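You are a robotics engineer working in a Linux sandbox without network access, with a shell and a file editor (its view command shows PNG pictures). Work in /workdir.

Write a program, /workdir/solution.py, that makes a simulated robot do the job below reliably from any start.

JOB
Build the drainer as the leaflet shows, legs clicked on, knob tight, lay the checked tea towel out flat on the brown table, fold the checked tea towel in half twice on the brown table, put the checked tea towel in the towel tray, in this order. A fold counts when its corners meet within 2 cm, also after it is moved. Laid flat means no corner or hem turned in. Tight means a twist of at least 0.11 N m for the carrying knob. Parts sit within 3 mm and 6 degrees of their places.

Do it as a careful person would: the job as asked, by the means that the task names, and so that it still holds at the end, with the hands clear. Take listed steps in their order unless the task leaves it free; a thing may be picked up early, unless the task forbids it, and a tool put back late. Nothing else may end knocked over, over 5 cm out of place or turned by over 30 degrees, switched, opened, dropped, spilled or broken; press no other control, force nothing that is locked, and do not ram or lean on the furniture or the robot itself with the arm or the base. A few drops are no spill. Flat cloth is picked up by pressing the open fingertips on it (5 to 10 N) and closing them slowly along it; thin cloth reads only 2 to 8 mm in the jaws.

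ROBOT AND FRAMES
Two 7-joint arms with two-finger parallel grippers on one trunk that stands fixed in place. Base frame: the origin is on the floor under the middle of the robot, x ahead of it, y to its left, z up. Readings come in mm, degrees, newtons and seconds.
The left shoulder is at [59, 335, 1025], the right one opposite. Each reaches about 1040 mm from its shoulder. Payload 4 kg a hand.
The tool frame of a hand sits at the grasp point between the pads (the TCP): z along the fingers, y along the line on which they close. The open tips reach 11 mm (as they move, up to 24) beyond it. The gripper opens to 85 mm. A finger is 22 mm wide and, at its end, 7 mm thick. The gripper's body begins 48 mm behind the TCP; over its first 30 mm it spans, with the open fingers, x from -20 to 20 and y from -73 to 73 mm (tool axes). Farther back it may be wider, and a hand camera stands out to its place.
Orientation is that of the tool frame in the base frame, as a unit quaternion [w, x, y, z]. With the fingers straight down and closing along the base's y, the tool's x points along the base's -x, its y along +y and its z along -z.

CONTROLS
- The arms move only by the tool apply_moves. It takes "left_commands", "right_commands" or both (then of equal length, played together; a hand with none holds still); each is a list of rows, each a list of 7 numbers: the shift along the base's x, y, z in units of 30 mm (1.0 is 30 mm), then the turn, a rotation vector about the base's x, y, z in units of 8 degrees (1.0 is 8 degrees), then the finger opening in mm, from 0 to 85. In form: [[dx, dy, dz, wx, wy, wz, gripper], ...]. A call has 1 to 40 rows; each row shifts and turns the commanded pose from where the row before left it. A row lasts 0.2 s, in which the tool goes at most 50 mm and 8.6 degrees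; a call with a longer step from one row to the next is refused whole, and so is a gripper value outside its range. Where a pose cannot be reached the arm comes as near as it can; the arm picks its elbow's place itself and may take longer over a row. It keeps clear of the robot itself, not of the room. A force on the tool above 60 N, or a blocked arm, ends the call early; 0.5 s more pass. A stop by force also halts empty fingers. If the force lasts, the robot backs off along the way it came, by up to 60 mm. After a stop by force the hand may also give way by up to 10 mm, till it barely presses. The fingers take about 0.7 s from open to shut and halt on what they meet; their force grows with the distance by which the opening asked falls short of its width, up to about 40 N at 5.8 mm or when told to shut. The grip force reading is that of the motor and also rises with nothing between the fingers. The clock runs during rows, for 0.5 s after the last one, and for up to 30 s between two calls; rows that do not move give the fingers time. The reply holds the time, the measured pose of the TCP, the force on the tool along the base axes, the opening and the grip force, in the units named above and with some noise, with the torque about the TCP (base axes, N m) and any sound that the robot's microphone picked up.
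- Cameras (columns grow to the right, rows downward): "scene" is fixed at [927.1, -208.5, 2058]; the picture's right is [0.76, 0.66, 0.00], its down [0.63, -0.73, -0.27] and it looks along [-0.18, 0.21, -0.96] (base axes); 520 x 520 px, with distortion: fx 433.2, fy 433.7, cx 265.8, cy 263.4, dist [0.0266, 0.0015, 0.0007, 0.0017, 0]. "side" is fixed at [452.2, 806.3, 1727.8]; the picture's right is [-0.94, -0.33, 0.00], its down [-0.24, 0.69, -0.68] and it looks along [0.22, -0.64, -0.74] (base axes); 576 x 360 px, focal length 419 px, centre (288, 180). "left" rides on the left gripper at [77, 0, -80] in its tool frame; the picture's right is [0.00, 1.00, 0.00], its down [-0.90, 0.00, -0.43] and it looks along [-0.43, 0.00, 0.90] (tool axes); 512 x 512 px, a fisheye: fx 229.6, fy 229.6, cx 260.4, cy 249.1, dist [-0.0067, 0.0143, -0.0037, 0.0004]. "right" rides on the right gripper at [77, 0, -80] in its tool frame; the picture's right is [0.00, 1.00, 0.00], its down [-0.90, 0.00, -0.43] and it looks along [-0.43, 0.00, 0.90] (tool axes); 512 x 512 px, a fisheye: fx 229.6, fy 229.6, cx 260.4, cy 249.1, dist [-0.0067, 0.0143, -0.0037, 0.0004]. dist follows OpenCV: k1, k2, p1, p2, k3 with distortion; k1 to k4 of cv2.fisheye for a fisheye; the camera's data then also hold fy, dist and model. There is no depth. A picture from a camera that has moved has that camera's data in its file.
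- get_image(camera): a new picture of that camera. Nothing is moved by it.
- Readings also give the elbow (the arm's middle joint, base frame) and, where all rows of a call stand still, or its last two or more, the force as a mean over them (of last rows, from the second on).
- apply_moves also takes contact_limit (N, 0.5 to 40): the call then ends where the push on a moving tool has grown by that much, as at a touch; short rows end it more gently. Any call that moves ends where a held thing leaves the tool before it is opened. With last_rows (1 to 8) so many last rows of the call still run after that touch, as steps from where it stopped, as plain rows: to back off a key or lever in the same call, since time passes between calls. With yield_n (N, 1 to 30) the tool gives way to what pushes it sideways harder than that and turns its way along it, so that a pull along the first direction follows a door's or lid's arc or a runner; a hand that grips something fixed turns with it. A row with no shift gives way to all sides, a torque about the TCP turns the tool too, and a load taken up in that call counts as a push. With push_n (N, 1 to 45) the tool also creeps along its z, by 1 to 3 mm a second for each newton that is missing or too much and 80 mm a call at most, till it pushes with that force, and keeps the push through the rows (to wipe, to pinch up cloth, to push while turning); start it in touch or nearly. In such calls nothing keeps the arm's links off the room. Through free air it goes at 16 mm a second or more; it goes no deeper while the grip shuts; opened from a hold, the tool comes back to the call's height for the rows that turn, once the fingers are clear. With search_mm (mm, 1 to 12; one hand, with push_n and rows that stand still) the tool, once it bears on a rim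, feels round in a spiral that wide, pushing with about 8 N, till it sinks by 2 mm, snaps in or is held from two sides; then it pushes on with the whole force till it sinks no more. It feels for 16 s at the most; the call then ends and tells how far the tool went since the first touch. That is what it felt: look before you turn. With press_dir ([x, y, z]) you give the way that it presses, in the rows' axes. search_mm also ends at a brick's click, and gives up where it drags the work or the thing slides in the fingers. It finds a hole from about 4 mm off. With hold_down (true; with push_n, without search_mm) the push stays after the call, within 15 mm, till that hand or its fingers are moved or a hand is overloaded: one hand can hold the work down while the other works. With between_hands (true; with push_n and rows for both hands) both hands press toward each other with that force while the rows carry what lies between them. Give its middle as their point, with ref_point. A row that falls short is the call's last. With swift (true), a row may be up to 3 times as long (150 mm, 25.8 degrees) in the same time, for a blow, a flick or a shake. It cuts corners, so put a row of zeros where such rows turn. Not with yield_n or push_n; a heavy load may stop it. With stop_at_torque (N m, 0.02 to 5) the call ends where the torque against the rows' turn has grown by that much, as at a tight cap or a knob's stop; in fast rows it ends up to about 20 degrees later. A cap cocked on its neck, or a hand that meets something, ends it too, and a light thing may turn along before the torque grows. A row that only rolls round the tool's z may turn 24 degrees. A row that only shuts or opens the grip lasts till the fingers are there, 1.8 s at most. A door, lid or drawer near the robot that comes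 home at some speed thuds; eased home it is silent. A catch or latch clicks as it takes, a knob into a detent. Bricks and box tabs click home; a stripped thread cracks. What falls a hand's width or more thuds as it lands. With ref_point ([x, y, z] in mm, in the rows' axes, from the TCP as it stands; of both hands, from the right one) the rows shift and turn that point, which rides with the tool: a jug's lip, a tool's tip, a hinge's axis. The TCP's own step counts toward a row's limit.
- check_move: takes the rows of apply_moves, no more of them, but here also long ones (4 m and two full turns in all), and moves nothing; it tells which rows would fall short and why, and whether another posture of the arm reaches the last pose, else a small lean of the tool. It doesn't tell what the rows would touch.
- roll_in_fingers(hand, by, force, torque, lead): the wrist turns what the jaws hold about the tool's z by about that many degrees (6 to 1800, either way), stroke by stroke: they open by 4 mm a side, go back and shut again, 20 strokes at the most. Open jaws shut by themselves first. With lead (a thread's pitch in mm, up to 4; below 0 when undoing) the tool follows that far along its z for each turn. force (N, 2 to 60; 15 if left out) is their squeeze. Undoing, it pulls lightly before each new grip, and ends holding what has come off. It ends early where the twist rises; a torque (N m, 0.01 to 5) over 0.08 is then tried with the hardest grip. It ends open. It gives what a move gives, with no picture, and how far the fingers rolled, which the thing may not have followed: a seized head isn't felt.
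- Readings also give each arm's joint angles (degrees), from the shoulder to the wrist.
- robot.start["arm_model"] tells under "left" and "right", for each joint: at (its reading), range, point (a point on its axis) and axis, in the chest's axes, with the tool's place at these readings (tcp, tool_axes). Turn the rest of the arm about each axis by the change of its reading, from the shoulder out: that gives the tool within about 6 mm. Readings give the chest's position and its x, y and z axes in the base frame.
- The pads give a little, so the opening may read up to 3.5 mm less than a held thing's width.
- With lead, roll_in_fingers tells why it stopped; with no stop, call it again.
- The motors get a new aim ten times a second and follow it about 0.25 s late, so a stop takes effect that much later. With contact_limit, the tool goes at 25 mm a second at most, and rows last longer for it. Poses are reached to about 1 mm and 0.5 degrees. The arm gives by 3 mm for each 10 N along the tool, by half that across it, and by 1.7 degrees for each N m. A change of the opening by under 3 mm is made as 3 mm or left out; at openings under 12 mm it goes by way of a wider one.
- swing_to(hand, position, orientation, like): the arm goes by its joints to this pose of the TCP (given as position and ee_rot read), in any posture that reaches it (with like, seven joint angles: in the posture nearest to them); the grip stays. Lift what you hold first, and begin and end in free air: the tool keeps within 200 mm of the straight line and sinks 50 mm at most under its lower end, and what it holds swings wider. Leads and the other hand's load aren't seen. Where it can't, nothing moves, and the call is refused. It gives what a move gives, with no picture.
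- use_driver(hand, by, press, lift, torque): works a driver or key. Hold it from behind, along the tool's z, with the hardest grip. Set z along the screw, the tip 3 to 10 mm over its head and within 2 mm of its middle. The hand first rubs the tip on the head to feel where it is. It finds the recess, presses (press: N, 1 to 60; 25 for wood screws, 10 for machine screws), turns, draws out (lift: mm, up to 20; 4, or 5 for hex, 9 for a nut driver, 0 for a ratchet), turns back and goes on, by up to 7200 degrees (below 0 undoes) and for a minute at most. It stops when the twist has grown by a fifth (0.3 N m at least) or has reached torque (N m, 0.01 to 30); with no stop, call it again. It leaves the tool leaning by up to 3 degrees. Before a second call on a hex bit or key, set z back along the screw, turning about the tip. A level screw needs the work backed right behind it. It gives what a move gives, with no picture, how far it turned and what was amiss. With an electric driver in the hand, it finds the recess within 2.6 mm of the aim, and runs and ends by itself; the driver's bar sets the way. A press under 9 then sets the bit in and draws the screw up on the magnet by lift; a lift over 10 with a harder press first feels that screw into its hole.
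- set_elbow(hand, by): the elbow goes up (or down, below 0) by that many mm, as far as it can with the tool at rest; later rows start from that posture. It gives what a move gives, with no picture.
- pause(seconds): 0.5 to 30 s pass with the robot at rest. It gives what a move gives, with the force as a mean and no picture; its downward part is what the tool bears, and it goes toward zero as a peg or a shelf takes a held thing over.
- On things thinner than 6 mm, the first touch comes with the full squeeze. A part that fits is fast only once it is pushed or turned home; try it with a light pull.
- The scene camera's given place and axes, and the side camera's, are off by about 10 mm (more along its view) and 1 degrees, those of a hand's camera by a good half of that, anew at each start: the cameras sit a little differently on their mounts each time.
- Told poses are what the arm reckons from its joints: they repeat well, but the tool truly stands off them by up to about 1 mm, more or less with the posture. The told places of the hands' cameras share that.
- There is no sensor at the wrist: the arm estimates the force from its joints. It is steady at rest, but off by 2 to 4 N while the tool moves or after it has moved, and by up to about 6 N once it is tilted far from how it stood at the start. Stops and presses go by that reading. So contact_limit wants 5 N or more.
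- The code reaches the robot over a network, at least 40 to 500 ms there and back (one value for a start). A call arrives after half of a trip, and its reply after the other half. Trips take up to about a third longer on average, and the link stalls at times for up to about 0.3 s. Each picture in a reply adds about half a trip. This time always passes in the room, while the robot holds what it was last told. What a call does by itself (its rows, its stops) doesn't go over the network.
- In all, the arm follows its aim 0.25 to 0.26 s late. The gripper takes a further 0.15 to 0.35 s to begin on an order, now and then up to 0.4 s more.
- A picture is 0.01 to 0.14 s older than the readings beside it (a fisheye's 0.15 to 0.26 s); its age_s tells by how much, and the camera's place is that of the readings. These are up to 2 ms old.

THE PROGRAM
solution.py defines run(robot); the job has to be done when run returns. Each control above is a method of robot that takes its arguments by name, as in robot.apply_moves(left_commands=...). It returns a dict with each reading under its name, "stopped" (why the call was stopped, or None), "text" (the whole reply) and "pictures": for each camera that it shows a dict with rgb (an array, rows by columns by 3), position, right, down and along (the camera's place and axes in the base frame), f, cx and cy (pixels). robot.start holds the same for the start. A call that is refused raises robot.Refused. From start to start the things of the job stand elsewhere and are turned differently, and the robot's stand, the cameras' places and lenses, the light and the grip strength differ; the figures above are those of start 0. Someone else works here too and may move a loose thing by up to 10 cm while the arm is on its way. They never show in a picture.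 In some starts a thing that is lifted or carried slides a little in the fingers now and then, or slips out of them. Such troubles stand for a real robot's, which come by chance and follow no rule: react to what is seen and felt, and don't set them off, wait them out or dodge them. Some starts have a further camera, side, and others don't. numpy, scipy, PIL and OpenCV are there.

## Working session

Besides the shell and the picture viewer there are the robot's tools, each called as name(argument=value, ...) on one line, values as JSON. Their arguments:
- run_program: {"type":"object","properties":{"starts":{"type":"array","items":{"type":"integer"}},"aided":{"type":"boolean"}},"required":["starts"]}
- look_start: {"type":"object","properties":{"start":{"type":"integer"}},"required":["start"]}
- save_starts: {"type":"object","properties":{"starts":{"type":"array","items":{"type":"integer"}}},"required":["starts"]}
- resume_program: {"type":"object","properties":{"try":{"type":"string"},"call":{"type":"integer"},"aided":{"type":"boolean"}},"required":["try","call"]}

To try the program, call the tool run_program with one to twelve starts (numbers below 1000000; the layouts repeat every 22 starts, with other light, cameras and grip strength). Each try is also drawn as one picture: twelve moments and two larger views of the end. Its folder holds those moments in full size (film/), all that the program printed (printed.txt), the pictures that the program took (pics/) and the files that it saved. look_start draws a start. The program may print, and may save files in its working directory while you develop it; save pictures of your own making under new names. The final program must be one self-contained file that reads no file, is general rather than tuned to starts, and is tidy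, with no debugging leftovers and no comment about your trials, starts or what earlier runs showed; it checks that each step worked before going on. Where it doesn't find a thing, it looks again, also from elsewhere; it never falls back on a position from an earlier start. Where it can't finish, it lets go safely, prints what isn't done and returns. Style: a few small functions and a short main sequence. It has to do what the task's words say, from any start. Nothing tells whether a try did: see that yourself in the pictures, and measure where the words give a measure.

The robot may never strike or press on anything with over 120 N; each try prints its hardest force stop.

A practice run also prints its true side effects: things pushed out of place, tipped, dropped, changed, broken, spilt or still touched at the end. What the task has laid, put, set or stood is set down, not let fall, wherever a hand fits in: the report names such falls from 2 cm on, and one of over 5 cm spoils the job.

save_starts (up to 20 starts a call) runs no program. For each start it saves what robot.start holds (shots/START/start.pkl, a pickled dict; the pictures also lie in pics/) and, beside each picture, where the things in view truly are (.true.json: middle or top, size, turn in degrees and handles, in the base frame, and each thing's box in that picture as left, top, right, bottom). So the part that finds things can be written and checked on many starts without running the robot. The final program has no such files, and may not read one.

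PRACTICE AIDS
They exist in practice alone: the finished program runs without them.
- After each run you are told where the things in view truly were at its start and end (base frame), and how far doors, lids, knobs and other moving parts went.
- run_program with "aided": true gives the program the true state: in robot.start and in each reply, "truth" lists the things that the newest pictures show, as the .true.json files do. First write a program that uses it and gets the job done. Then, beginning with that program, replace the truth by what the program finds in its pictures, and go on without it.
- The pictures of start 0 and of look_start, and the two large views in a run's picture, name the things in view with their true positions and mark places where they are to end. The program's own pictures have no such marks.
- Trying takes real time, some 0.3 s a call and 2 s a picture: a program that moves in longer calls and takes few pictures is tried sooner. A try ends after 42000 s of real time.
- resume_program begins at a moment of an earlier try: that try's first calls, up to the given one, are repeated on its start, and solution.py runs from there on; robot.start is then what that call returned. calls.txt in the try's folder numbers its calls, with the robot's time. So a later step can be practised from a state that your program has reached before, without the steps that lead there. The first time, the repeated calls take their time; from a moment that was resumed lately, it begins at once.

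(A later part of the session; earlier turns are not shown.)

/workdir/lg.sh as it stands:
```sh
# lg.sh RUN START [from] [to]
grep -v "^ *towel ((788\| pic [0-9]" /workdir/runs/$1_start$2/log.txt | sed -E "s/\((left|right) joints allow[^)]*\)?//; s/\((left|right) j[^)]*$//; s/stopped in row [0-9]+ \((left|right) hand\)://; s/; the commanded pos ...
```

```bash
cd /workdir && cat src/d_sight.py
```

```text
# ---------------------------------------------------------------- outlines
# A thing's place is laid out like a hand's pose. An outline takes the eye's
# position in the thing's frame and gives short directed pieces of its edge.

def stance(place):
    return (leaning(place[4:6]) * Rotation.from_euler("z", place[3], degrees=True)).as_matrix()


def placed(place, points):
    return place[:3] + np.asarray(points, float) @ stance(place).T


def pieces(line):
    return np.stack([line[:-1], line[1:]], 1)


def rectangle(size):
    """The top edges of a slab, but for those whose side face is in view."""
    def outline(eye):
        found = []
        for k in range(4):
            out, half, length = unit(90 * k), size[k % 2] / 2, size[1 - k % 2] / 2 - 6
            if eye[:2] @ out < half - 3:
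                line = out * half + np.outer(np.linspace(-length, length, 21), unit(90 * k + 90))
                found.append(pieces(np.c_[line, np.zeros(21)]))
        return np.concatenate(found)
    return outline


def round_thing(bottom, top, bottom_radius, top_radius):
    def outline(eye):
        away = bearing(-eye)
        overhang = (top_radius - bottom_radius) * (eye[2] - top) / (top - bottom)
        graze = np.degrees(np.arccos(-min(1, (top_radius + overhang) / (np.linalg.norm(eye[:2]) + 1e-9))))
        far = np.c_[top_radius * unit(away + np.linspace(-graze, graze, 15)).T, np.full(15, top)]
        near = np.c_[bottom_radius * unit(away + np.linspace(graze, 360 - graze, 6)).T, np.full(6, bottom)]
        sides = [np.linspace(far[-1], near[0], 7), near, np.linspace(near[-1], far[0], 7)]
        return np.concatenate([pieces(line) for line in [far, *sides[:3 * int(graze < 140)]]])
    return outline


def across(pic, edge):
    """The middle and the outward direction, in the picture, of each piece of an edge."""
    ends = project(pic, edge)
    along = ends[..., 1, :] - ends[..., 0, :]
    return ends.mean(-2), along[..., ::-1] * [-1, 1] / (np.linalg.norm(along, axis=-1, keepdims=True) + 1e-9)


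def find_edge(pic, image, edge, reach):
    """Where `image` falls most steeply within `reach` pixels of each piece; no direction where it doesn't."""
    middle, outward = across(pic, edge)
    steps = np.arange(-reach - 3, reach + 3.1, 0.25)
    profile = read(image, middle[:, None] + steps[:, None] * outward[:, None])
    fall = -ndimage.gaussian_filter1d(np.nan_to_num(profile), 3.2, axis=1, order=1)[:, 12:-12]
    seen = np.isfinite(profile).all(1) & (fall.max(1) > 0.012)
    return middle + steps[12 + fall.argmax(1), None] * outward, outward * seen[:, None]


def sighting(pic, thing, place, reach):
    """The pieces of a thing's outline, where the picture has them and which way they face."""
    edge = thing.outline((pic["position"] - place[:3]) @ stance(place))
    return edge, *find_edge(pic, pic[thing.tint], placed(place, edge), reach)


def misses(pic, place, edge, target, outward, bloom):
    return ((project(pic, placed(place, edge)).mean(1) - target) * outward).sum(1) + bloom * outward.any(1)


def fit(pic, thing, place, free, reaches):
    """Adjust the `free` numbers of a place to a picture; also gives the share of the outline that agrees."""
    place, change = np.array(place, float), np.eye(6)[free]
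    for reach in reaches:
        seen = sighting(pic, thing, place, reach)
        result = optimize.least_squares(
            lambda x: np.r_[misses(pic, place + x[1:] @ change, *seen, x[0]), 1.5 * x[0], 0.03 * x[1:]],
            np.zeros(len(free) + 1), loss="cauchy", f_scale=max(0.7, reach / 4))
        place += result.x[1:] @ change
    agreed = seen[2].any(1) & (np.abs(result.fun[:len(seen[0])]) < 1.2)
    return place, agreed.sum() / max(1, len(agreed))


def fit_mount(pics, thing, place):
    """How a camera sits on its hand, from several pictures of one thing; also its place and the share that agrees."""
    x, change = np.zeros(10), np.eye(6)[[0, 1, 3]]
    for reach in (20, 14, 9, 5, 3, 2):
        seen = [sighting(remounted(pic, x[:6]), thing, place + x[6:9] @ change, reach) for pic in pics]

        def all_misses(x):
            found = [misses(remounted(p, x[:6]), place + x[6:9] @ change, *s, x[9]) for p, s in zip(pics, seen)]
            return np.concatenate([*found, x[:6] * [0.04, 0.04, 0.04, 0.4, 0.4, 0.4], x[9:]])

        result = optimize.least_squares(all_misses, x, loss="soft_l1", f_scale=reach / 6)
        x = result.x
    agreed = np.concatenate([s[2].any(1) for s in seen]) & (np.abs(result.fun[:-7]) < 1.2)
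    return x[:6], place + x[6:9] @ change, agreed.mean()


# ---------------------------------------------------------------- things

Part = namedtuple("Part", "name tint outline radius height width grip contrast profile")
Slab = namedtuple("Slab", "name tint outline size top mask solid")
LEG = Part("leg", "dark", round_thing(0, 56, 8, 8), 8, 66, 16, 36, 0.3, ((55, 56), (8, 4)))
KNOB = Part("knob", "dark", round_thing(50, 66, 14, 14), 14, 66, 28, 47, 0.42, ((10, 11, 49, 50), (10.5, 6.5, 6.5, 14)))
RING = Part("ring", "yellow", round_thing(0, 9, 17, 17), 17, 9, 34, 1, 0.45, None)
CUP = Part("cup", "green", round_thing(0, 98, 23.3, 26), 26, 98, 52, 78, 0.45, ((0, 98), (26, 26)))
BOSS = Part("plate", "light", None, 11, 31, 22, None, None, None)
BASE = Slab("base", "light", rectangle((164, 164)), (164, 164), TABLE + 16, "pale", 0.6)
PLATE = Slab("plate", "light", rectangle((160, 160)), (160, 160), TABLE + 6, "pale", -0.6)
SEATED_PLATE = PLATE._replace(top=TABLE + 78, solid=0)
TRAY = Slab("tray", "blue", rectangle((310, 240)), (310, 240), TABLE + 30, "blue", 0)
PEGS = [(68, 68, 16), (68, -68, 16), (-68, 68, 16), (-68, -68, 16)]   # in the drainer's plan, and above the table
HOLES = [(34, 34, 8), (34, -34, 8), (-34, 34, 8), (-34, -34, 8)]


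def contrast(pic, part, spot):
    middle, outward = across(pic, spot + part.outline(pic["position"] - spot))
    gap = 1.6 + part.radius / 16
    steps = np.clip(read(pic[part.tint], middle + np.array([-gap, gap])[:, None, None] * outward), 0, 1)
    return np.nansum(steps[0] - steps[1]) / max(np.isfinite(steps).all(0).sum(), 0.8 * len(middle))


def circle(radius, z):
    return np.c_[radius * unit(np.arange(0, 360, 60)).T, np.full(6, z)]


def paint(image, pic, part, spot, value):
    """Paint over a part that stands on a spot."""
    body = spot + np.r_[circle(1.2 * part.radius, part.height), circle(part.radius, 0)]
    cv2.fillConvexPoly(image, cv2.convexHull(np.int32(np.round(project(pic, body)))), value)


def standing(pic, z):
    """The parts that a picture shows standing at height z, each with its place."""
    found, claimed = [], np.zeros(pic["dark"].shape, np.uint8)
    for part in (CUP, KNOB, LEG, RING):
        spots = grid((505, -300), (885, 575), z, 1.5 + part.radius / 8).reshape(-1, 3)
        spots = spots[np.linalg.norm(spots[:, :2] - pic["position"][:2], axis=1) < 270]
        rim = circle(0.8 * part.radius, 0.9 * part.height)
        near = ndimage.maximum_filter(np.nan_to_num(pic[part.tint]), 4)
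        spots = spots[np.sum(sample(pic, near, spots[:, None] + rim) > 0.45, axis=1) > 4]
        for score, *spot in sorted(((contrast(pic, part, spot), *spot) for spot in spots), reverse=True):
            if score > part.contrast and not sample(pic, claimed, spot + rim.mean(0)[None])[0]:
                found.append((part, fit(pic, part, [*spot, 0, 0, 0], [0, 1], (3, 2))[0]))
                paint(claimed, pic, part, spot, 1)
    return found


def scan(pic, tint, around, reach, grain, yaws, kernel):
    """The score and the place of the best match, level with and near a point, of a kernel made from offsets along and across."""
    offsets = grid((-60, -60), (61, 61), 0, 1)[..., :2] * grain
    points = grid(around[:2] - reach - 60 * grain, around[:2] + reach + 60 * grain, around[2], grain)
    near = (np.linalg.norm(points - around, axis=-1) < reach) & (points[..., 0] < 880)
    image = np.float32(np.nan_to_num(np.clip(sample(pic, pic[tint], points), 0, 1) - 0.5))
    matches = []
    for yaw in yaws:
        weights = np.float32(kernel(offsets @ unit(yaw), offsets @ unit(yaw + 90)))
        scores = cv2.filter2D(image, -1, weights) * near
        matches.append((scores.max(), *points.reshape(-1, 3)[scores.argmax()], yaw, 0, 0))
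    score, *place = max(matches)
    return score, np.array(place)


def averaging(mask):
    return mask / mask.sum()


def lying(pic, slab):
    """The rough place of a rectangular thing in a picture, or None."""
    def kernel(x, y):
        beyond = np.maximum(abs(x) - slab.size[0] / 2, abs(y) - slab.size[1] / 2)
        holes, band = np.hypot(abs(x) - 34, abs(y) - 34) < 20, beyond / max(slab.size) * 164
        return averaging(abs(band + 9) < 5) - averaging(abs(band - 9) < 5) + slab.solid * averaging(holes)

    yaws = np.arange(-45, 45, 2) if slab.size[0] == slab.size[1] else np.arange(-90, 90, 3)
    score, place = scan(pic, slab.mask, np.r_[pic["position"][:2], slab.top], 260, max(slab.size) / 70, yaws, kernel)
    return place if score - abs(slab.solid) / 2 > 0.58 else None


def on_side(part, middle, ground, top):
    """The place of a part that lies with its top towards the bearing `top`."""
    return np.r_[middle[:2] - part.height / 2 * unit(top), ground + part.radius, top, -90 * unit(top)]


def axis_of(part, place):
    return placed(place, np.linspace((0, 0, 0), (0, 0, part.height), 9))


def side_match(pic, part, z, around, reach, yaws, band, ends):
    """How well, and where, a part's side view matches within a band along its edge, its ends counting `ends` times."""
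    def kernel(x, y):
        beyond = np.maximum(abs(x) - part.height / 2, abs(y) - np.interp(x + part.height / 2, *part.profile))
        weight = np.where(abs(x) > part.height / 2 - 15, ends, 1)
        return averaging(weight * (abs(beyond + band + 0.5) < band)) - averaging(weight * (abs(beyond - band - 1) < band))

    return scan(pic, part.tint, np.r_[around[:2], z + part.radius], reach, (part.height / 2 + 4 * band) / 45, yaws, kernel)


def mouth_ahead(pic, place):
    """Whether a lying cup's mouth is where its place says: the plain band beyond the slots is wider there."""
    crest = np.c_[CUP.radius * unit(np.linspace(140, 220, 54)).T, np.zeros(54)]
    points = placed(place, crest + np.outer(np.arange(-10, 108.1, 0.5), [0, 0, 1])[:, None])
    shade = np.log(sample(pic, pic["rgb"][..., 1] + 4.0, points))
    slots = np.abs(shade - ndimage.uniform_filter1d(shade, 12, axis=1)).mean(1)
    plain = (slots < 0.4 * np.median(np.nan_to_num(slots))) & (sample(pic, pic["green"], points).mean(1) > 0.5)
    return plain[-70:].sum() > plain[:70].sum()


def fallen(pic, part, z, reach):
    """The place of a part that lies on its side at height z, or None; its ends tell which part it is and which way round."""
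    score, rough = side_match(pic, part, z, pic["position"], reach, np.arange(0, 360, 5), 3, 1)
    if score < 0.38:
        return None
    yaws = rough[3] + np.r_[-10:11:2, 170:191:2]
    matches = [(*side_match(pic, kind, z, rough, 14, yaws, 1.5, 3), kind) for kind in (LEG, KNOB, CUP) if kind.tint == part.tint]
    _, place, kind = max(matches, key=lambda match: match[0])
    if kind is CUP:
        place[3] += 180 * (not mouth_ahead(pic, on_side(CUP, place, z, place[3])))
    return on_side(part, place, z, place[3]) if kind is part else None


def plate_match(pic, places, gap):
    """For each of many places, the share of the plate's edge and holes across which the picture darkens."""
    edge = [(80 * unit(side) + along * unit(side + 90), unit(side)) for side in range(0, 360, 90) for along in range(-70, 71, 20)]
    edge += [(hole[:2] + 27 * unit(side), -unit(side)) for hole in HOLES for side in range(0, 360, 40)]
    points, outward = np.moveaxis(edge, 1, 0)
    leans = Rotation.from_rotvec(np.c_[places[:, 5], -places[:, 4], 0 * places[:, 0]], degrees=True)
    axes = (leans * Rotation.from_euler("z", places[:, 3:4], degrees=True)).as_matrix()[..., :2].transpose(0, 2, 1)
    image = np.log(np.maximum(1.5 * pic["light"] + 1, 1.3))
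    inner, outer = (sample(pic, image, places[:, None, :3] + (points + way * outward) @ axes) for way in (-gap, gap))
    return np.nan_to_num(np.clip((inner - outer) / 0.4, -0.5, 1) * (inner > 0.7)).mean(1)


def tilted_plate(pics, low, high):
    """The plate's place within these bounds, at any tilt, by breeding the best of many guesses; None if it does not show."""
    rng = np.random.default_rng()
    places = rng.uniform(low, high, (50000, 6))
    for gap in np.geomspace(7, 1.5, 14):
        scores = np.mean([plate_match(pic, places, gap) for pic in pics], axis=0)
        best = places[np.argsort(-scores)[:int(12 * gap ** 2)]]
        places = rng.choice(best, 5000) + rng.normal(size=(5000, 6)) * gap ** 1.5 * [0.25, 0.25, 0.35, 0.2, 0.35, 0.35]
    return np.median(best, axis=0) if scores.max() > 0.42 else None
```

```bash
cd /workdir && cat dev/trace.py dev/dtrace.py dev/ctrace.py dev/exp13.py dev/clear.py dev/exp14.py; cat rl.sh cl.sh dl.sh
```

```text
# ---------------------------------------------------------------- DEV ONLY
import functools, json, traceback
LOG = open("log.txt", "w"); DEPTH = [0]; STATE = {'pics': 0, 'truth': {}}
def fmt(x):
    if isinstance(x, (Part, Slab)): return x.name
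    if isinstance(x, (Layout,)): return 'L(%.1f,%.1f,%s)' % (x.edge, x.lane, fmt(x.tray)) if not STATE.get('sv') else ''
    if isinstance(x, np.ndarray): return str(np.round(x, 1).tolist()).replace(' ', '') if x.size < 30 else '<%d>' % x.size
    if isinstance(x, (float, np.floating)): return '%.2f' % x
    if isinstance(x, (tuple, list)): return '(' + ','.join(map(fmt, x)) + ')'
    if isinstance(x, dict): return '{' + ','.join('%s:%s' % (k, fmt(v)) for k, v in x.items()) + '}' if 'rgb' not in x else 'pic'
    return '' if isinstance(x, (Arms, Drainer)) else str(x)
def log(*a): print(' ' * DEPTH[0] + ' '.join(map(fmt, a)), file=LOG, flush=True)
def traced(name):
    f = globals()[name]
    @functools.wraps(f)
    def g(*a, **k):
        log('>', name, *a, k or ''); DEPTH[0] += 1
        try: r = f(*a, **k)
        finally: DEPTH[0] -= 1
        if r is not None: log('<', name, r)
        return r
    globals()[name] = g
def valued(name):
    f = globals()[name]
    def g(*a, **k):
        r = f(*a, **k); log('=', name, r); return r
    globals()[name] = g
class Spy:
    def __init__(s, robot): s.r = robot; s.start = robot.start; s.Refused = robot.Refused; s.n = 0; s.t = 0
    def __getattr__(s, name):
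        def call(**k):
            if s.t > STATE.get('cap', 1e9): raise TimeoutError('cap')
            try: r = getattr(s.r, name)(**k)
            except s.Refused as e: log('REFUSED', name, str(e)[:300]); raise
            s.n += 1; s.t = r.get('time') or s.t
            if name == 'get_image':
                STATE['pics'] += 1; T = r.get('truth') or []
                log('#%d' % s.n, 'pic', STATE['pics'], k['camera'])
                for t in T:
                    if 'own_corners' in t and STATE.get('cloth'): log('   towel', np.int32(t['own_corners']).tolist(), 'top', t['top_z'], str(t.get('lies_open')))
                json.dump(T, open('truth%03d.json' % STATE['pics'], 'w'))
            elif name != 'pause':
                extra = [l[:110] for l in r['text'].split('\n') if l and not l.startswith(('time', 'left_', 'right_', 'chest', 'stopped', '(left joints', '(right joints'))]
                opts = {a: b for a, b in k.items() if 'commands' not in a and a not in ('position', 'orientation', 'like')}
                for h in HANDS:
                    if h + '_commands' in k or k.get('hand') == h:
                        log('#%d' % s.n, '%.0fs' % s.t, h[0], np.array(r[h + '_position']), 'w', '%.1f/%.0f' % (r[h + '_width'], r[h + '_finger_force']), 'F', np.array(r[h + '_contact_force']), 'q' + str(np.int32(r[h + '_joint angles']).tolist()).replace(' ', ''), 'e%d' % r[h + '_elbow'][1], opts or '', (r['stopped'] or '')[:130].replace('the force on the tool changed by as much as was asked; the commanded pose now lies on the row', 'TOUCH'), extra or '')
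            return r
        return call
def guarded(robot, body):
    robot = Spy(robot)
    try: body(Arms(robot))
    except Unfinished as e: print('UNFINISHED', e); log('UNFINISHED', e)
    except Exception as e: print('ERROR', repr(e)[:150]); log(traceback.format_exc())
    print('t', robot.t)
for n in 'locate calibrate find_part find_stray recover set_aside pick_up put_on carry_over sink_in height_at click_leg_on try_plate recover_plate put_plate_on take_seated move_stray lay_plate_back reach_under_plate screw_knob_on'.split(): traced(n)
for n in 'fit_mount lying fallen best_grasp lower free_spot tilted_plate'.split(): valued(n)
_fit = fit
def fit(pic, thing, place, free, reaches):
    r = _fit(pic, thing, place, free, reaches)
    if reaches != (3, 2): log('= fit', thing, np.array(place, float), r, contrast(pic, thing, r[0][:3]) if isinstance(thing, Part) else '')
    return r
_standing = standing
def standing(pic, z):
    r = _standing(pic, z); log('= standing', z, [(k, p[:2]) for k, p in r]); return r
def all_truth(A, tag):
    if 'truth' in A.robot.start:
        for t in A.robot.get_image(camera='scene')['truth']: log('ALL', tag, t['name'], np.array(t.get('centre', t.get('top', [0]))), t.get('tilt', ''), t.get('yaw', ''))
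_recover, _recover_plate = recover, recover_plate
def recover(arms, part, drainer):
    all_truth(arms, 'lost'); r = _recover(arms, part, drainer); all_truth(arms, 'recovered'); return r
def recover_plate(arms, drainer, home):
    all_truth(arms, 'lost'); _recover_plate(arms, drainer, home); all_truth(arms, 'recovered')
for n in 'lay_of_the_land pinch string_out open_heap lay_by_hem draw_over_table fetch lay_flat fold_lengthwise turn_strip jut_out take_end lay_end fold_across fold_twice put_in_tray'.split(): traced(n)
for n in 'stretch near_hem is_rectangle lies_crosswise'.split(): valued(n)
def towel_truth(A, tag):
    if 'truth' not in A.robot.start: return
    for cam in ('scene', 'left', 'right'):
        for t in A.robot.get_image(camera=cam).get('truth') or []:
            if 'own_corners' in t:
                E = np.array(t['own_corners'], float); STATE['E'] = E
                log('TRUE', tag, np.int32(E).tolist(), 'top', int(t['top_z']), 'open', str(t['lies_open']), 'gaps', np.int32([np.linalg.norm(E[i] - E[j]) for i in range(4) for j in range(i)]).tolist()); return E
_survey = survey
def survey(arms, views, height=2):
    c = _survey(arms, views, height); STATE['sv'] = STATE.get('sv', 0) + 1; np.savez_compressed('cover%02d.npz' % STATE['sv'], c=c)
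    h = heading_of(c); K = corners_of(c, h)
    log('SURVEY', STATE['sv'], 'pic', STATE['pics'], 'head', h, np.int32(K).tolist(), 'sides', np.int32(np.linalg.norm(K - np.roll(K, 1, 0), axis=1)).tolist(), 'area %.3f' % share_of(c, TOWEL), 'blunt', bluntness(c), 'ymax', SPOTS[c][:, 1].max())
    towel_truth(arms, 'survey'); return c
def after(name):
    f = globals()[name]
    def g(arms, *a, **k):
        r = f(arms, *a, **k); towel_truth(arms, name); return r
    globals()[name] = g
for n in 'gather carry_between carry_end'.split(): after(n)
_tighten = tighten
def tighten(arms):
    if STATE.get('no_tighten'): return
    before = {h: (arms.width(h), arms.reply[h + '_finger_force']) for h in gripping(arms)}; n = arms.robot.n
    _tighten(arms)
    if arms.robot.n > n:
        log('TIGHTEN', before, {h: (arms.width(h), arms.reply[h + '_finger_force']) for h in before})
        STATE['drops'] = STATE.get('drops', 0) + (len(gripping(arms)) < len(before))
        STATE['no_tighten'] = STATE['drops'] > 1
_run = run
def run(robot):
    robot = Spy(robot); STATE['cap'] = 3200
    try: _run(robot); log('DONE')
    except Exception as e: print('ERROR', repr(e)[:150]); log(traceback.format_exc())
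    print('t', robot.t)
def truth(A, cam='scene'): return A.robot.get_image(camera=cam)['truth']
BASES = [(610,358),(622,393),(617,394),(618,369),(598,336),(610,387),(621,420),(601,355),(610,360),(615,342),(613,371),(612,368),(621,352),(627,373),(608,363),(622,400),(618,418),(616,348),(614,362),(614,406),(614,421),(614,411)]
def layout_no(robot):
    b = [t for t in robot.start['truth'] if t['name'] == 'drainer base'][0]['centre'][:2]
    return int(np.argmin(np.linalg.norm(np.array(BASES) - b, axis=1)))
def clear_table(A):
    names = ('cutlery cup', 'drainer leg', 'carrying knob', 'marker ring')
    home = {h: pose_of(h, (474, 230 * SIDE[h]), 936, 0, (10, 0)) for h in HANDS}
    A.move(home, swift=True, step=100, turn=24)
    def job(h, t):
        x, y, _ = t['centre']
        az = bearing(np.array([x - 59, y - 335 * SIDE[h]])); lean = max(0, (np.hypot(x - 59, y - 335 * SIDE[h]) - 660) / 5)
        z = {98: 822, 66: 790, 9: 743}[int(max(t['size'][2], 9))] if t.get('tilt', 0) < 30 else 743; w = min(85, t['size'][0] + 18)
        g = pose_of(h, (x, y), z, az * (lean > 0), unit(az) * lean); up = shifted(g, z=861 - g[2] + (45 if z > 800 else 0))
        out = up.copy(); out[0] = 430; out[1] = SIDE[h] * max(y * SIDE[h], 110)
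        a = A.aim[h]
        tr = [(a + (up - a) * s, w) for s in (.25, .5, .75, 1)] + [(up + (g - up) * s, w) for s in (.4, .8, 1, 1)] + [(g, 0)] * 3 + [(g + (up - g) * s, 0) for s in (.5, 1)]
        return tr + [(up + (out - up) * s, 0) for s in (.33, .66, 1, 1)] + [(out, w + 5)]
    T = [t for t in A.robot.start['truth'] if t['name'] in names]
    for sweep in range(3):
        for group in ([t for t in T if t['name'] == names[0]], [t for t in T if t['name'] != names[0]]):
            group.sort(key=lambda t: -t['centre'][1])
            while group:
                a = group.pop(0); far = [t for t in group if a['centre'][1] - t['centre'][1] > 175 and t['centre'][1] < 90 and a['centre'][1] > -60]
                if far:
                    group.remove(far[0]); A.play({'left': job('left', a), 'right': job('right', far[0])}, swift=True)
                else:
                    h = 'left' if a['centre'][1] > 20 else 'right'; o = 'right' if h == 'left' else 'left'; tr = job(h, a); b = A.aim[o].copy()
                    A.play({h: tr, o: [(b + (home[o] - b) * min(1, (i + 1) / 3), A.opening[o]) for i in range(len(tr))]}, swift=True)
        T = [t for t in truth(A) if t['name'] in names and t['centre'][2] > 735 and t['centre'][0] > 495]
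        log('left over', A.reply['time'], [(t['name'], t['centre']) for t in T])
        if not T: break
_play, _row = Arms.play, Arms.row
def long_row(self, hand, pose, opening):
    before, after = turn_of(self.aim[hand]), turn_of(pose)
    shift = pose[:3] - self.aim[hand][:3] - after.apply([0, 0, TIP]) + before.apply([0, 0, TIP])
    turn = (after * before.inv()).as_rotvec(degrees=True)
    self.aim[hand], self.opening[hand] = np.array(pose, float), opening
    return [*map(float, shift / 30), *map(float, turn / 8), float(opening)]
def play(self, tracks, **o):
    Arms.row = long_row if o.get('swift') else _row
    return _play(self, tracks, **o)
Arms.play = play
_run = run
def run(robot):
    k = layout_no(robot)
    if k in (2, 5, 7, 15, 20): LANDING[:] = [(80, 115, 58), (28, 70, 62)]
    log('LANDING', LANDING)
    def full(arms):
        STATE['cap'] = 2000; _run(arms.robot); log('DONE'); towel_truth(arms, 'done'); all_truth(arms, 'done')
    def begin(arms):
        STATE['cap'] = 800
        clear_table(arms)
        return lay_of_the_land(arms, calibrate(arms, 'left', BASE))
    def tuck(arms):
        layout = begin(arms)
        cover = lay_flat(arms, layout, True); print('flat', arms.robot.t)
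        for n in range(3):
            log('FORCED tuck')
            if k == 4:
                for turn in (90, 0):
                    h = heading_of(cover)
                    lay_by_hem(arms, layout, cover, wrap(h, 90) - 90 if turn else h, -1); string_out(arms, layout); cover = survey_lane(arms, layout)
            else:
                lay_by_hem(arms, layout, cover & (SPOTS[..., 1] > SPOTS[cover][:, 1].min() + 110), wrap(heading_of(cover), 90), 1 if k == 6 else -1); string_out(arms, layout)
            cover = lay_flat(arms, layout, False); print('flat', arms.robot.t); log('FLAT AGAIN')
    def refold(arms):
        layout = begin(arms)
        for n in range(3):
            cover = lay_flat(arms, layout, n == 0); print('flat', arms.robot.t)
            r = fold_twice(arms, layout, cover, 15) and put_in_tray(arms, layout, 15); print('folded', r, arms.robot.t); log('DONE', r)
    guarded(robot, tuck if k in (4, 6, 8) else refold if k in (5, 7) else full)
# rl.sh RUN START : recovery digest
python3 - $1 $2 <<'P'
import re,sys
out=[]; t=0; part=None; T={}
name={'leg':'drainer leg','cup':'cutlery cup','knob':'carrying knob','ring':'marker ring','plate':'hole plate'}
I=lambda s:re.sub(r'\.\d+','',s).replace('-0,','0,').replace('-0]','0]')
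for l in open(f'/workdir/runs/{sys.argv[1]}_start{sys.argv[2]}/log.txt'):
    l=l.strip()
    if m:=re.match(r'#(\d+) (\d+)s',l): t=int(m[2]); c=m[1]
    if m:=re.match(r'> put_on +(\w+)',l): part=m[1]
    elif l.startswith('> put_plate_on'): part='plate'
    elif l.startswith('> lay_of_the'): out.append(f'\nCLOTH t{t}'); break
    elif m:=re.match(r'FORCED DROP (.*)',l): out.append(f'\nDROP {m[1]} t{t} #{c}')
    elif 'left the tool' in l and ' w ' in l and 'contact_limit' not in l and 'push_n' not in l: out.append(f'\nSLIP {part} t{t} #{c} '+I(re.search(r'\[\S+\]',l)[0]))
    elif m:=re.match(r'ALL (lost) (.*) (\[\S+\]) (\d+) (\S+)',l):
        if m[2]==name[part] and (int(m[4])>2 or part in('ring','plate','knob')): out.append(f'true{I(m[3])}/{m[4]}')
    elif m:=re.match(r'< find_stray \((\S+\]),',l): out.append('|'+I(m[1]))
    elif m:=re.match(r'= tilted_plate (\S+)',l): out.append('|'+I(m[1]))
    elif l.startswith('> find_stray'): out.append(f'f{t}'); rec=1
    elif m:=re.match(r'= best_grasp (\S+)',l):
        if out and out[-1][0]=='|': out.append('g'+I(m[1]))
    elif m:=re.match(r'= lower (\S+)',l):
        if out and out[-1][0] in 'gs|': out.append('low'+I(m[1]))
    elif m:=re.match(r'= free_spot (\S+)',l): out.append('s'+I(m[1]))
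    elif l.startswith('< sink_in True') and out and not out[-1].startswith('OK'): out.append(f'OK{t}')
    elif re.search('UNFIN|Error:|passed its limit|blocked',l): out.append('!!'+l[:30])
    if 'thud' in l: out.append('thud')
print(' '.join(out), 'END',t)
P
# cl.sh RUN START : compact cloth log
python3 - $1 $2 <<'P'
import re,sys
out=[]
T=open(f'/workdir/runs/{sys.argv[1]}_start{sys.argv[2]}/log.txt').read()
for l in T[T.find('> lay_of_the'):].split('\n'):
    l=l.strip()
    if m:=re.match(r'SURVEY (\d+).* sides (\S+) area (\S+) blunt (\S+)',l): out.append(f'\nS{m[1]} {m[2]} a{m[3]} b{m[4]}')
    elif m:=re.match(r'TRUE survey (\S+) top (\d+) open (\S+) gaps (\S+)',l): out.append(f'top{m[2]} g{m[4]}')
    elif m:=re.match(r'TRUE hang.* gaps (\S+)',l): out.append('hang'+m[1])
    elif m:=re.match(r'> lay_by_hem .*> (\S+) (\S+)$',l): out.append(f'|hem{float(m[1]):.0f}/{m[2]}')
    elif m:=re.match(r'> (open_heap|fetch|fold_lengthwise|turn_strip|fold_across|put_in_tray|take_end)',l): out.append('|'+m[1].split('_')[0])
    elif m:=re.match(r'= stretch (\d+)',l): out.append('str'+m[1])
    elif m:=re.match(r'< (pinch|put_in_tray|fold_twice|lay_end) (False|\(\))',l): out.append(m[1][:5]+'-FAIL')
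    elif m:=re.match(r'#\d+ (\d+)s ([lr]) \[(\d+)\S*?,(-?\d+).* w (\S+) F.*push_n:(8|12),press',l): out.append(f'{m[2]}({m[3]},{m[4]})')
    elif m:=re.match(r'TIGHTEN (.*)',l): out.append('T'+re.sub(r'left|right|\.\d+(?=\))|[{}:]|0(?=,)','',m[1]).replace(' ','>'))
    elif re.search('DONE|FORCED|UNFIN|Error:|overload|above 60',l): out.append('!!'+(l[:8]+'reach' if 'reach' in l else l[:60]))
print(' '.join(out))
P
# dl.sh RUN START FROMCALL TOCALL : compact drainer log
sh lg.sh $1 $2 | awk -v a=$3 -v b=$4 '{ if (match($0,/^ *#[0-9]+/)) { n=substr($0,RSTART,RLENGTH); gsub(/[ #]/,"",n); n+=0 } if (n>=a && n<=b) print }' | grep -v "= standing\|= lying\|= fit" | sed -E 's/^ +//; s/ q\[.*\] e-?[0-9]+//; s/\.[0-9]([],])/\1/g; s/ l \[/ [/' | cut -c1-170
```

```bash
cd /workdir && cat scratch/ed.py scratch/s0.py; for r in 029 030; do for d in runs/${r}_start*; do s=${d##*start}; echo "$r $s: $(sh cl.sh $r $s | grep -o '|[a-z]*[-0-9]*/\?[-0-9]*\|pinch-FAIL\|!![A-Za-z]*' | sed 's/hem[-0-9]*\///; s/|//' | tr '\n' ' ')"; done; done
```

```text
def sub(p,*pairs):
    s=open(p).read()
    for a,b in pairs:
        assert s.count(a)==1,(p,a,s.count(a))
        s=s.replace(a,b)
    open(p,'w').write(s)
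def between(p,a,b,new):
    s=open(p).read(); i=s.index(a); j=s.index(b,i); open(p,'w').write(s[:i]+new+s[j:])
import glob,re,sys
sys.path.insert(0,'/workdir/dev'); import cam
for _f in sorted(glob.glob('/workdir/src/[a-z]_*.py')): exec(open(_f).read())
def pv(pics,z=742,s=1.5,lo=(440,-340),hi=(1000,320)):
    G=grid(lo,hi,z,s)[::-1,::-1]
    out=[]
    for p in pics:
        m=project(p,G).astype(np.float32); out.append(cv2.remap(p['rgb'],m[...,0],m[...,1],cv2.INTER_CUBIC))
    return np.where((G[...,1]>-20)[...,None],out[0],out[-1])
029 1000: open 1 fold turn fold take put take !!DONE 
029 1001: open 1 -1 1 fold turn fold take put take !!DONE 
029 1002: open 1 fold turn fold take put take !!DONE 
029 1003: open 1 fold turn fold take put take !!DONE 
029 1004: open -1 -1 -1 1 -1 -1 1 pinch-FAIL -1 -1 1 -1 1 -1 -1 1 -1 1 -1 1 -1 -1 1 -1 -1 -1 1 -1 -1 1 !!DONE 
029 1005: 
029 1006: 
029 1007: open 1 fold turn fold take put take !!DONE 
029 1008: open 1 fold turn fold take put take !!DONE 
029 1009: open 1 fold turn fold take put take !!DONE 
029 1010: open 1 1 -1 -1 -1 -1 1 -1 1 fold turn fold take put take !!DONE 
029 1011: open 1 fold turn fold take put take !!DONE 
030 1001: 
030 1004: open 1 fold turn fold take put take !!DONE 
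030 1005: open 1 fold turn fold take put take !!DONE 
030 1006: 
030 1010: open 1 fold turn fold take put take !!DONE 
030 222: open 1 -1 1 fold turn fold take put take !!DONE 
030 223: open 1 -1 1 -1 1 -1 1 -1 1 -1 1 -1 1 !!STATE !!TimeoutError 
030 224: open 1 !!FORCED -1 -1 -1 1 -1 1 -1 1 -1 1 -1 1 !!TimeoutError 
030 225: open 1 fold turn fold take put take !!DONE fetch -1 1 -1 1 !!TimeoutError 
030 226: open 1 -1 1 -1 1 -1 1 -1 1 -1 1 -1 !!TimeoutError 
030 227: open 1 -1 1 fold turn fold take put take !!DONE fetch -1 1 -1 1 fold !!r !!TimeoutError 
030 228: open 1 -1 1 !!FORCED -1 -1 1 -1 1 -1 1 -1 -1 !!TimeoutError 
```

```bash
cd /workdir && sh dl.sh 030 223 20 60; grep -c "> height_at" runs/029_*/log.txt runs/030_*/log.txt | tr '\n' ' '
```

```text
#21 51s [527,281,893] w 85.1/0 F [-1,0,0] {hand:left,by:300}  (left hand out of reach, approached as far as the arm can: row 1)
> locate  left base [618,368,756,-1] 935.00 -31.38
#22 54s [552,408,958] w 85.1/0 F [-0,1,-0]
< locate [618,369,756,-1]
> take_seated  leg  (68,68,16)
< take_seated False
> pick_up  leg  43.58
> find_part  leg
#27 61s [546,191,959] w 85.1/0 F [-0,2,-0]
#30 65s [468,243,940] w 85.1/0 F [-1,2,0]
< find_part ([543,226,740,0],<412>)
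= best_grasp (leg,[543,226,776,62,-0,-0])
#33 72s [543,226,860] w 31.8/0 F [-0,0,-0]
#36 76s [543,226,800] w 31.8/0 F [-0,0,-0]
#37 78s [543,226,800] w 15.9/24 F [-1,0,-0]
< pick_up (leg,[543,226,776,62,-0,-0],[543,226,740,0],<412>)
> carry_over  (leg,[543,226,776,62,-0,-0],[543,226,740,0],<412>)  (68,68,16)
#38 84s [688,435,846] w 15.9/24 F [0,0,-0]
> sink_in  [688,435,792,43] 12 45
#41 88s [687,435,840] w 15.9/24 F [-1,0,0]
#42 90s [687,434,817] w 15.9/24 F [-0,0,0] {contact_limit:7}  TOUCH's line
= lower 1.50
< sink_in True
#43 93s [692,438,786] w 15.9/24 F [-6,3,26] {push_n:45}
#44 96s [692,438,786] w 31.4/0 F [-0,1,0]
#45 98s [688,434,852] w 31.4/0 F [0,1,0]
> click_leg_on   (68,-68,16)
> put_on  leg  (68,-68,16) 12 45
#46 100s [688,434,853] w 31.4/0 F [-0,1,0] {hand:left,by:300}  (left hand out of reach, approached as far as the arm can: row 1)
> locate  left base [618,369,756,-1] 935.00 -31.42
#47 103s [552,409,959] w 31.4/0 F [-1,1,-0]
< locate [618,368,756,-1]
> take_seated  leg  (68,-68,16)
< take_seated False
> pick_up  leg  313.49
> find_part  leg
#52 110s [545,192,958] w 31.4/0 F [-0,0,-0]
#55 114s [487,202,939] w 31.4/0 F [-0,1,-0]
< find_part ([561,179,740,0],<412>)
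= best_grasp (leg,[561,179,776,297,-0,0])
#58 122s [562,180,860] w 31.4/0 F [-0,2,-0]
runs/029_start1000/log.txt:1 runs/029_start1001/log.txt:1 runs/029_start1002/log.txt:1 runs/029_start1003/log.txt:1 runs/029_start1004/log.txt:1 runs/029_start1005/log.txt:1 runs/029_start1006/log.txt:0 runs/029_start1007/log.txt:1 runs/029_start1008/log.txt:1 runs/029_start1009/log.txt:1 runs/029_start1010/log.txt:1 runs/029_start1011/log.txt:1 runs/030_start1001/log.txt:0 runs/030_start1004/log.txt:1 runs/030_start1005/log.txt:1 runs/030_start1006/log.txt:0 runs/030_start1010/log.txt:1 runs/030_start222/log.txt:1 runs/030_start223/log.txt:3 runs/030_start224/log.txt:0 runs/030_start225/log.txt:0 runs/030_start226/log.txt:0 runs/030_start227/log.txt:0 runs/030_start228/log.txt:0 
```

```bash
cd /workdir && grep -h "push_n:45\|> height_at\|< height_at" runs/030_start223/log.txt | sed -E 's/ q\[.*\] e-?[0-9]+//' | cut -c1-260 | head -20; echo; for d in runs/029_start* runs/030_start{1001,1004,222}; do grep -h "push_n:45" $d/log.txt | sed -E 's/ q\[.*\] e-?[0-9]+//' | awk '{print $4,$6,$8}' | sed -E 's/\[[0-9.]+,[0-9.]+,([0-9.]+)\]/\1/; s/\[[-0-9.]+,[-0-9.]+,([-0-9.]+)\]/F\1/' | tr '\n' '|'; echo; done
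```

```text
 #43 93s l [692.1,438.5,786.1] w 15.9/24 F [-6.3,3.7,26.9] {push_n:45}  (left joints allow a turn about the tool's z of: [50.0, -350.0],heard: snap)
   #69 146s l [683.1,299.4,780.3] w 15.5/24 F [-0.2,0.6,1.9] {push_n:45,search_mm:4,press_dir:(0,0,-1)} stopped in row 10 (left hand): the force on the tool passed its limit at 60 N (the readings are from after the stop); the commande (left joints allow a turn
 #94 194s l [554.8,437.8,780.5] w 15.5/24 F [-1.7,0.7,3.4] {push_n:45} stopped in row 10 (left hand): the force on the tool passed its limit at 60 N (the readings are from after the stop); the commande (left joints allow a turn about the tool's z of: [160.0, -
 > height_at  [554.9,437.8,822.0] 
 < height_at 0.00
 #100 208s l [555.5,437.6,845.8] w 0.0/14 F [-13.4,-0.6,44.2] {push_n:45}  (left joints allow a turn about the tool's z of: [160.0, -280.0],stops so far: 2, the hardest at 60 N)
 > height_at  [554.9,437.8,822.0] 
 < height_at -0.20
   #129 263s l [547.9,304.4,790.7] w 15.5/24 F [-3.4,-1.0,2.9] {push_n:45,search_mm:4,press_dir:(0,0,-1)} stopped in row 10 (left hand): it sank and bears again, or is held from two sides; the commanded pose is now the measured one (left joints allow a turn ab
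 > height_at  [617.8,368.0,898.0] 
 < height_at 0.40

814.7 15.6/39 F1.2|796.8 15.6/38 F34.2|814.5 15.6/38 F-4.0|801.8 15.6/38 F40.4|
795.9 15.6/38 F31.6|800.4 15.9/38 F41.0|814.1 15.6/38 F-2.1|814.9 15.6/37 F0.1|
810.4 15.6/45 F41.6|815.6 15.6/44 F2.6|816.0 15.6/45 F2.8|811.5 15.6/44 F43.6|
790.9 16.1/36 F4.5|797.5 16.1/36 F34.3|815.6 15.6/36 F1.3|800.5 15.6/36 F43.4|
791.2 16.0/38 F35.7|779.9 15.6/38 F6.9|794.9 15.6/38 F33.0|795.3 16.0/38 F40.2|
791.3 15.6/39 F33.3|804.5 15.6/40 F40.1|814.7 16.0/40 F2.3|790.7 15.6/40 F30.5|
808.4 15.9/41 F41.2|809.1 15.5/40 F41.6|800.5 15.9/41 F36.9|
805.9 16.0/43 F40.8|806.4 16.0/42 F41.4|815.1 15.6/43 F1.4|806.2 15.6/42 F40.5|
796.8 16.1/38 F37.2|797.3 16.1/38 F32.5|813.3 16.1/38 F-5.0|781.7 15.6/38 F0.1|781.7 15.6/38 F41.6|
791.7 15.5/33 F3.4|791.1 16.0/33 F32.1|791.3 16.0/32 F39.5|791.2 15.5/33 F39.9|
790.5 15.7/36 F40.7|790.9 15.9/36 F2.9|790.3 15.7/36 F2.7|781.3 15.7/36 F4.9|
796.5 15.6/39 F31.2|799.4 15.6/40 F37.0|803.1 15.6/40 F41.1|814.0 15.6/40 F0.4|
814.7 15.6/38 F1.7|798.6 15.6/38 F40.5|790.6 15.9/38 F2.5|814.1 15.6/38 F-2.7|
791.1 16.0/38 F30.7|790.1 15.6/38 F3.3|792.6 15.6/37 F31.3|790.4 16.0/38 F32.6|
816.2 15.6/44 F3.3|798.0 15.6/45 F31.8|804.8 15.6/45 F41.2|802.5 15.6/45 F41.2|
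```

```bash
cd /workdir && for s in 1001 1006; do echo == $s; grep -n "put_on  knob" runs/030_start$s/log.txt | head -1; awk '/put_on  knob/{f=1} f{print}' runs/030_start$s/log.txt | grep -v "= standing\|= lying" | sed -E 's/^ +//; s/ q\[.*\] e-?[0-9]+//' | cut -c1-230 | awk '/carry_over/{g=1} g{print; n++} n>16{exit}'; done
```

```text
== 1001
276: > put_on  knob  (0,0,100) 3 
> carry_over  (knob,[558.3,27.5,787.0,143.4,0.0,-0.0],[558.3,27.5,740.0,0.0,0.0,0.0],<420>)  (0,0,100) 
#198 320s l [612.4,368.5,932.4] w 27.3/38 F [0.9,0.3,-1.3]   (left joints allow a turn about the tool's z of: [170.0, -250.0])
#200 pic 49 left
= fit plate [612.1,368.4,818.0,9.7,0.0,0.0] ([611.6,368.5,818.0,9.4,0.0,0.0],0.72) 
> sink_in  [612.1,368.4,887.0,144.7,0.0,0.0] 3 8 
#201 323s l [612.3,369.1,926.0] w 27.3/38 F [1.0,-1.1,-2.4]   (left joints allow a turn about the tool's z of: [170.0, -250.0])
#202 324s l [612.2,369.2,924.0] w 27.3/37 F [0.1,0.2,-1.8] {contact_limit:7} stopped in row 4 (left hand): TOUCH's line (left joints allow a turn about the tool's z of: [170.0, -250.0])
= lower 13.00
#203 326s l [612.5,369.2,924.0] w 27.3/38 F [-2.4,0.2,8.6] {push_n:8,press_dir:(0,0,-1)}  (left joints allow a turn about the tool's z of: [170.0, -250.0])
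#204 343s l [614.2,365.0,920.6] w 27.3/38 F [0.9,-0.8,5.8] {push_n:8,search_mm:4,press_dir:(0,0,-1)}  (left joints allow a turn about the tool's z of: [170.0, -250.0],the left tool went since the first touch: [2.1, -4.1, -3.3])
< sink_in False
#205 344s l [612.8,365.1,935.7] w 27.3/38 F [0.9,-1.1,-4.2]   (left joints allow a turn about the tool's z of: [170.0, -250.0])
> set_aside  (knob,[558.3,27.5,787.0,143.4,0.0,-0.0],[558.3,27.5,740.0,0.0,0.0,0.0],<420>) 
= free_spot [616.0,2.0,787.0,143.4,0.0,0.0]
#206 352s l [622.0,10.0,844.3] w 27.6/38 F [-2.8,15.2,29.4]   (left joints allow a turn about the tool's z of: [190.0, -200.0])
#207 353s l [621.7,-1.3,830.8] w 27.3/37 F [1.3,9.9,40.0]   (left joints allow a turn about the tool's z of: [190.0, -200.0])
#208 354s l [619.6,-0.2,816.5] w 29.7/32 F [-1.8,0.2,0.8] {contact_limit:7} stopped in row 5 (left hand): TOUCH's line (left joints allow a turn about the tool's z of: [190.0, -200.0])
== 1006
367: > put_on  knob  (0,0,100) 3 
> carry_over  (knob,[557.8,14.6,787.0,162.3,0.0,-0.0],[557.8,14.6,740.0,0.0,0.0,0.0],<420>)  (0,0,100) 
#247 386s l [618.6,416.4,932.3] w 27.8/40 F [-0.6,0.9,0.7]   (left joints allow a turn about the tool's z of: [140.0, -270.0])
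#249 pic 67 left
= fit plate [617.6,417.4,818.0,-10.3,0.0,0.0] ([617.7,417.8,818.0,-10.3,0.0,0.0],0.72) 
> sink_in  [617.6,417.4,887.0,124.7,0.0,0.0] 3 8 
#250 389s l [619.2,416.6,925.6] w 27.8/41 F [-0.7,1.4,2.1]   (left joints allow a turn about the tool's z of: [140.0, -270.0])
#251 391s l [618.8,416.8,914.5] w 27.8/40 F [-0.1,0.6,2.6] {contact_limit:7} stopped in row 6 (left hand): TOUCH's line (left joints allow a turn about the tool's z of: [140.0, -270.0])
= lower 3.50
#252 392s l [618.9,416.8,914.5] w 27.8/41 F [-1.6,0.5,8.6] {push_n:8,press_dir:(0,0,-1)}  (left joints allow a turn about the tool's z of: [140.0, -270.0])
#253 400s l [620.2,417.6,914.4] w 27.8/41 F [0.3,0.0,3.2] {push_n:8,search_mm:4,press_dir:(0,0,-1)} stopped in row 10 (left hand): it sank and bears again, or is held from two sides; the commanded pose is now the measured one (lef
< sink_in False
#254 401s l [620.4,418.1,940.8] w 27.8/40 F [-0.6,-0.1,0.2]   (left joints allow a turn about the tool's z of: [140.0, -270.0])
> set_aside  (knob,[557.8,14.6,787.0,162.3,0.0,-0.0],[557.8,14.6,740.0,0.0,0.0,0.0],<420>) 
= free_spot [588.0,-40.0,787.0,222.3,0.0,0.0]
#255 410s l [589.1,-38.1,820.7] w 28.9/41 F [-0.1,0.0,1.6]   (left joints allow a turn about the tool's z of: [280.0, -120.0])
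#256 411s l [589.2,-38.1,820.9] w 28.9/41 F [0.1,0.2,1.3]   (left joints allow a turn about the tool's z of: [280.0, -120.0])
#257 413s l [588.4,-40.5,804.1] w 29.2/41 F [-1.8,1.0,6.7] {contact_limit:7}  (left joints allow a turn about the tool's z of: [280.0, -120.0])
```

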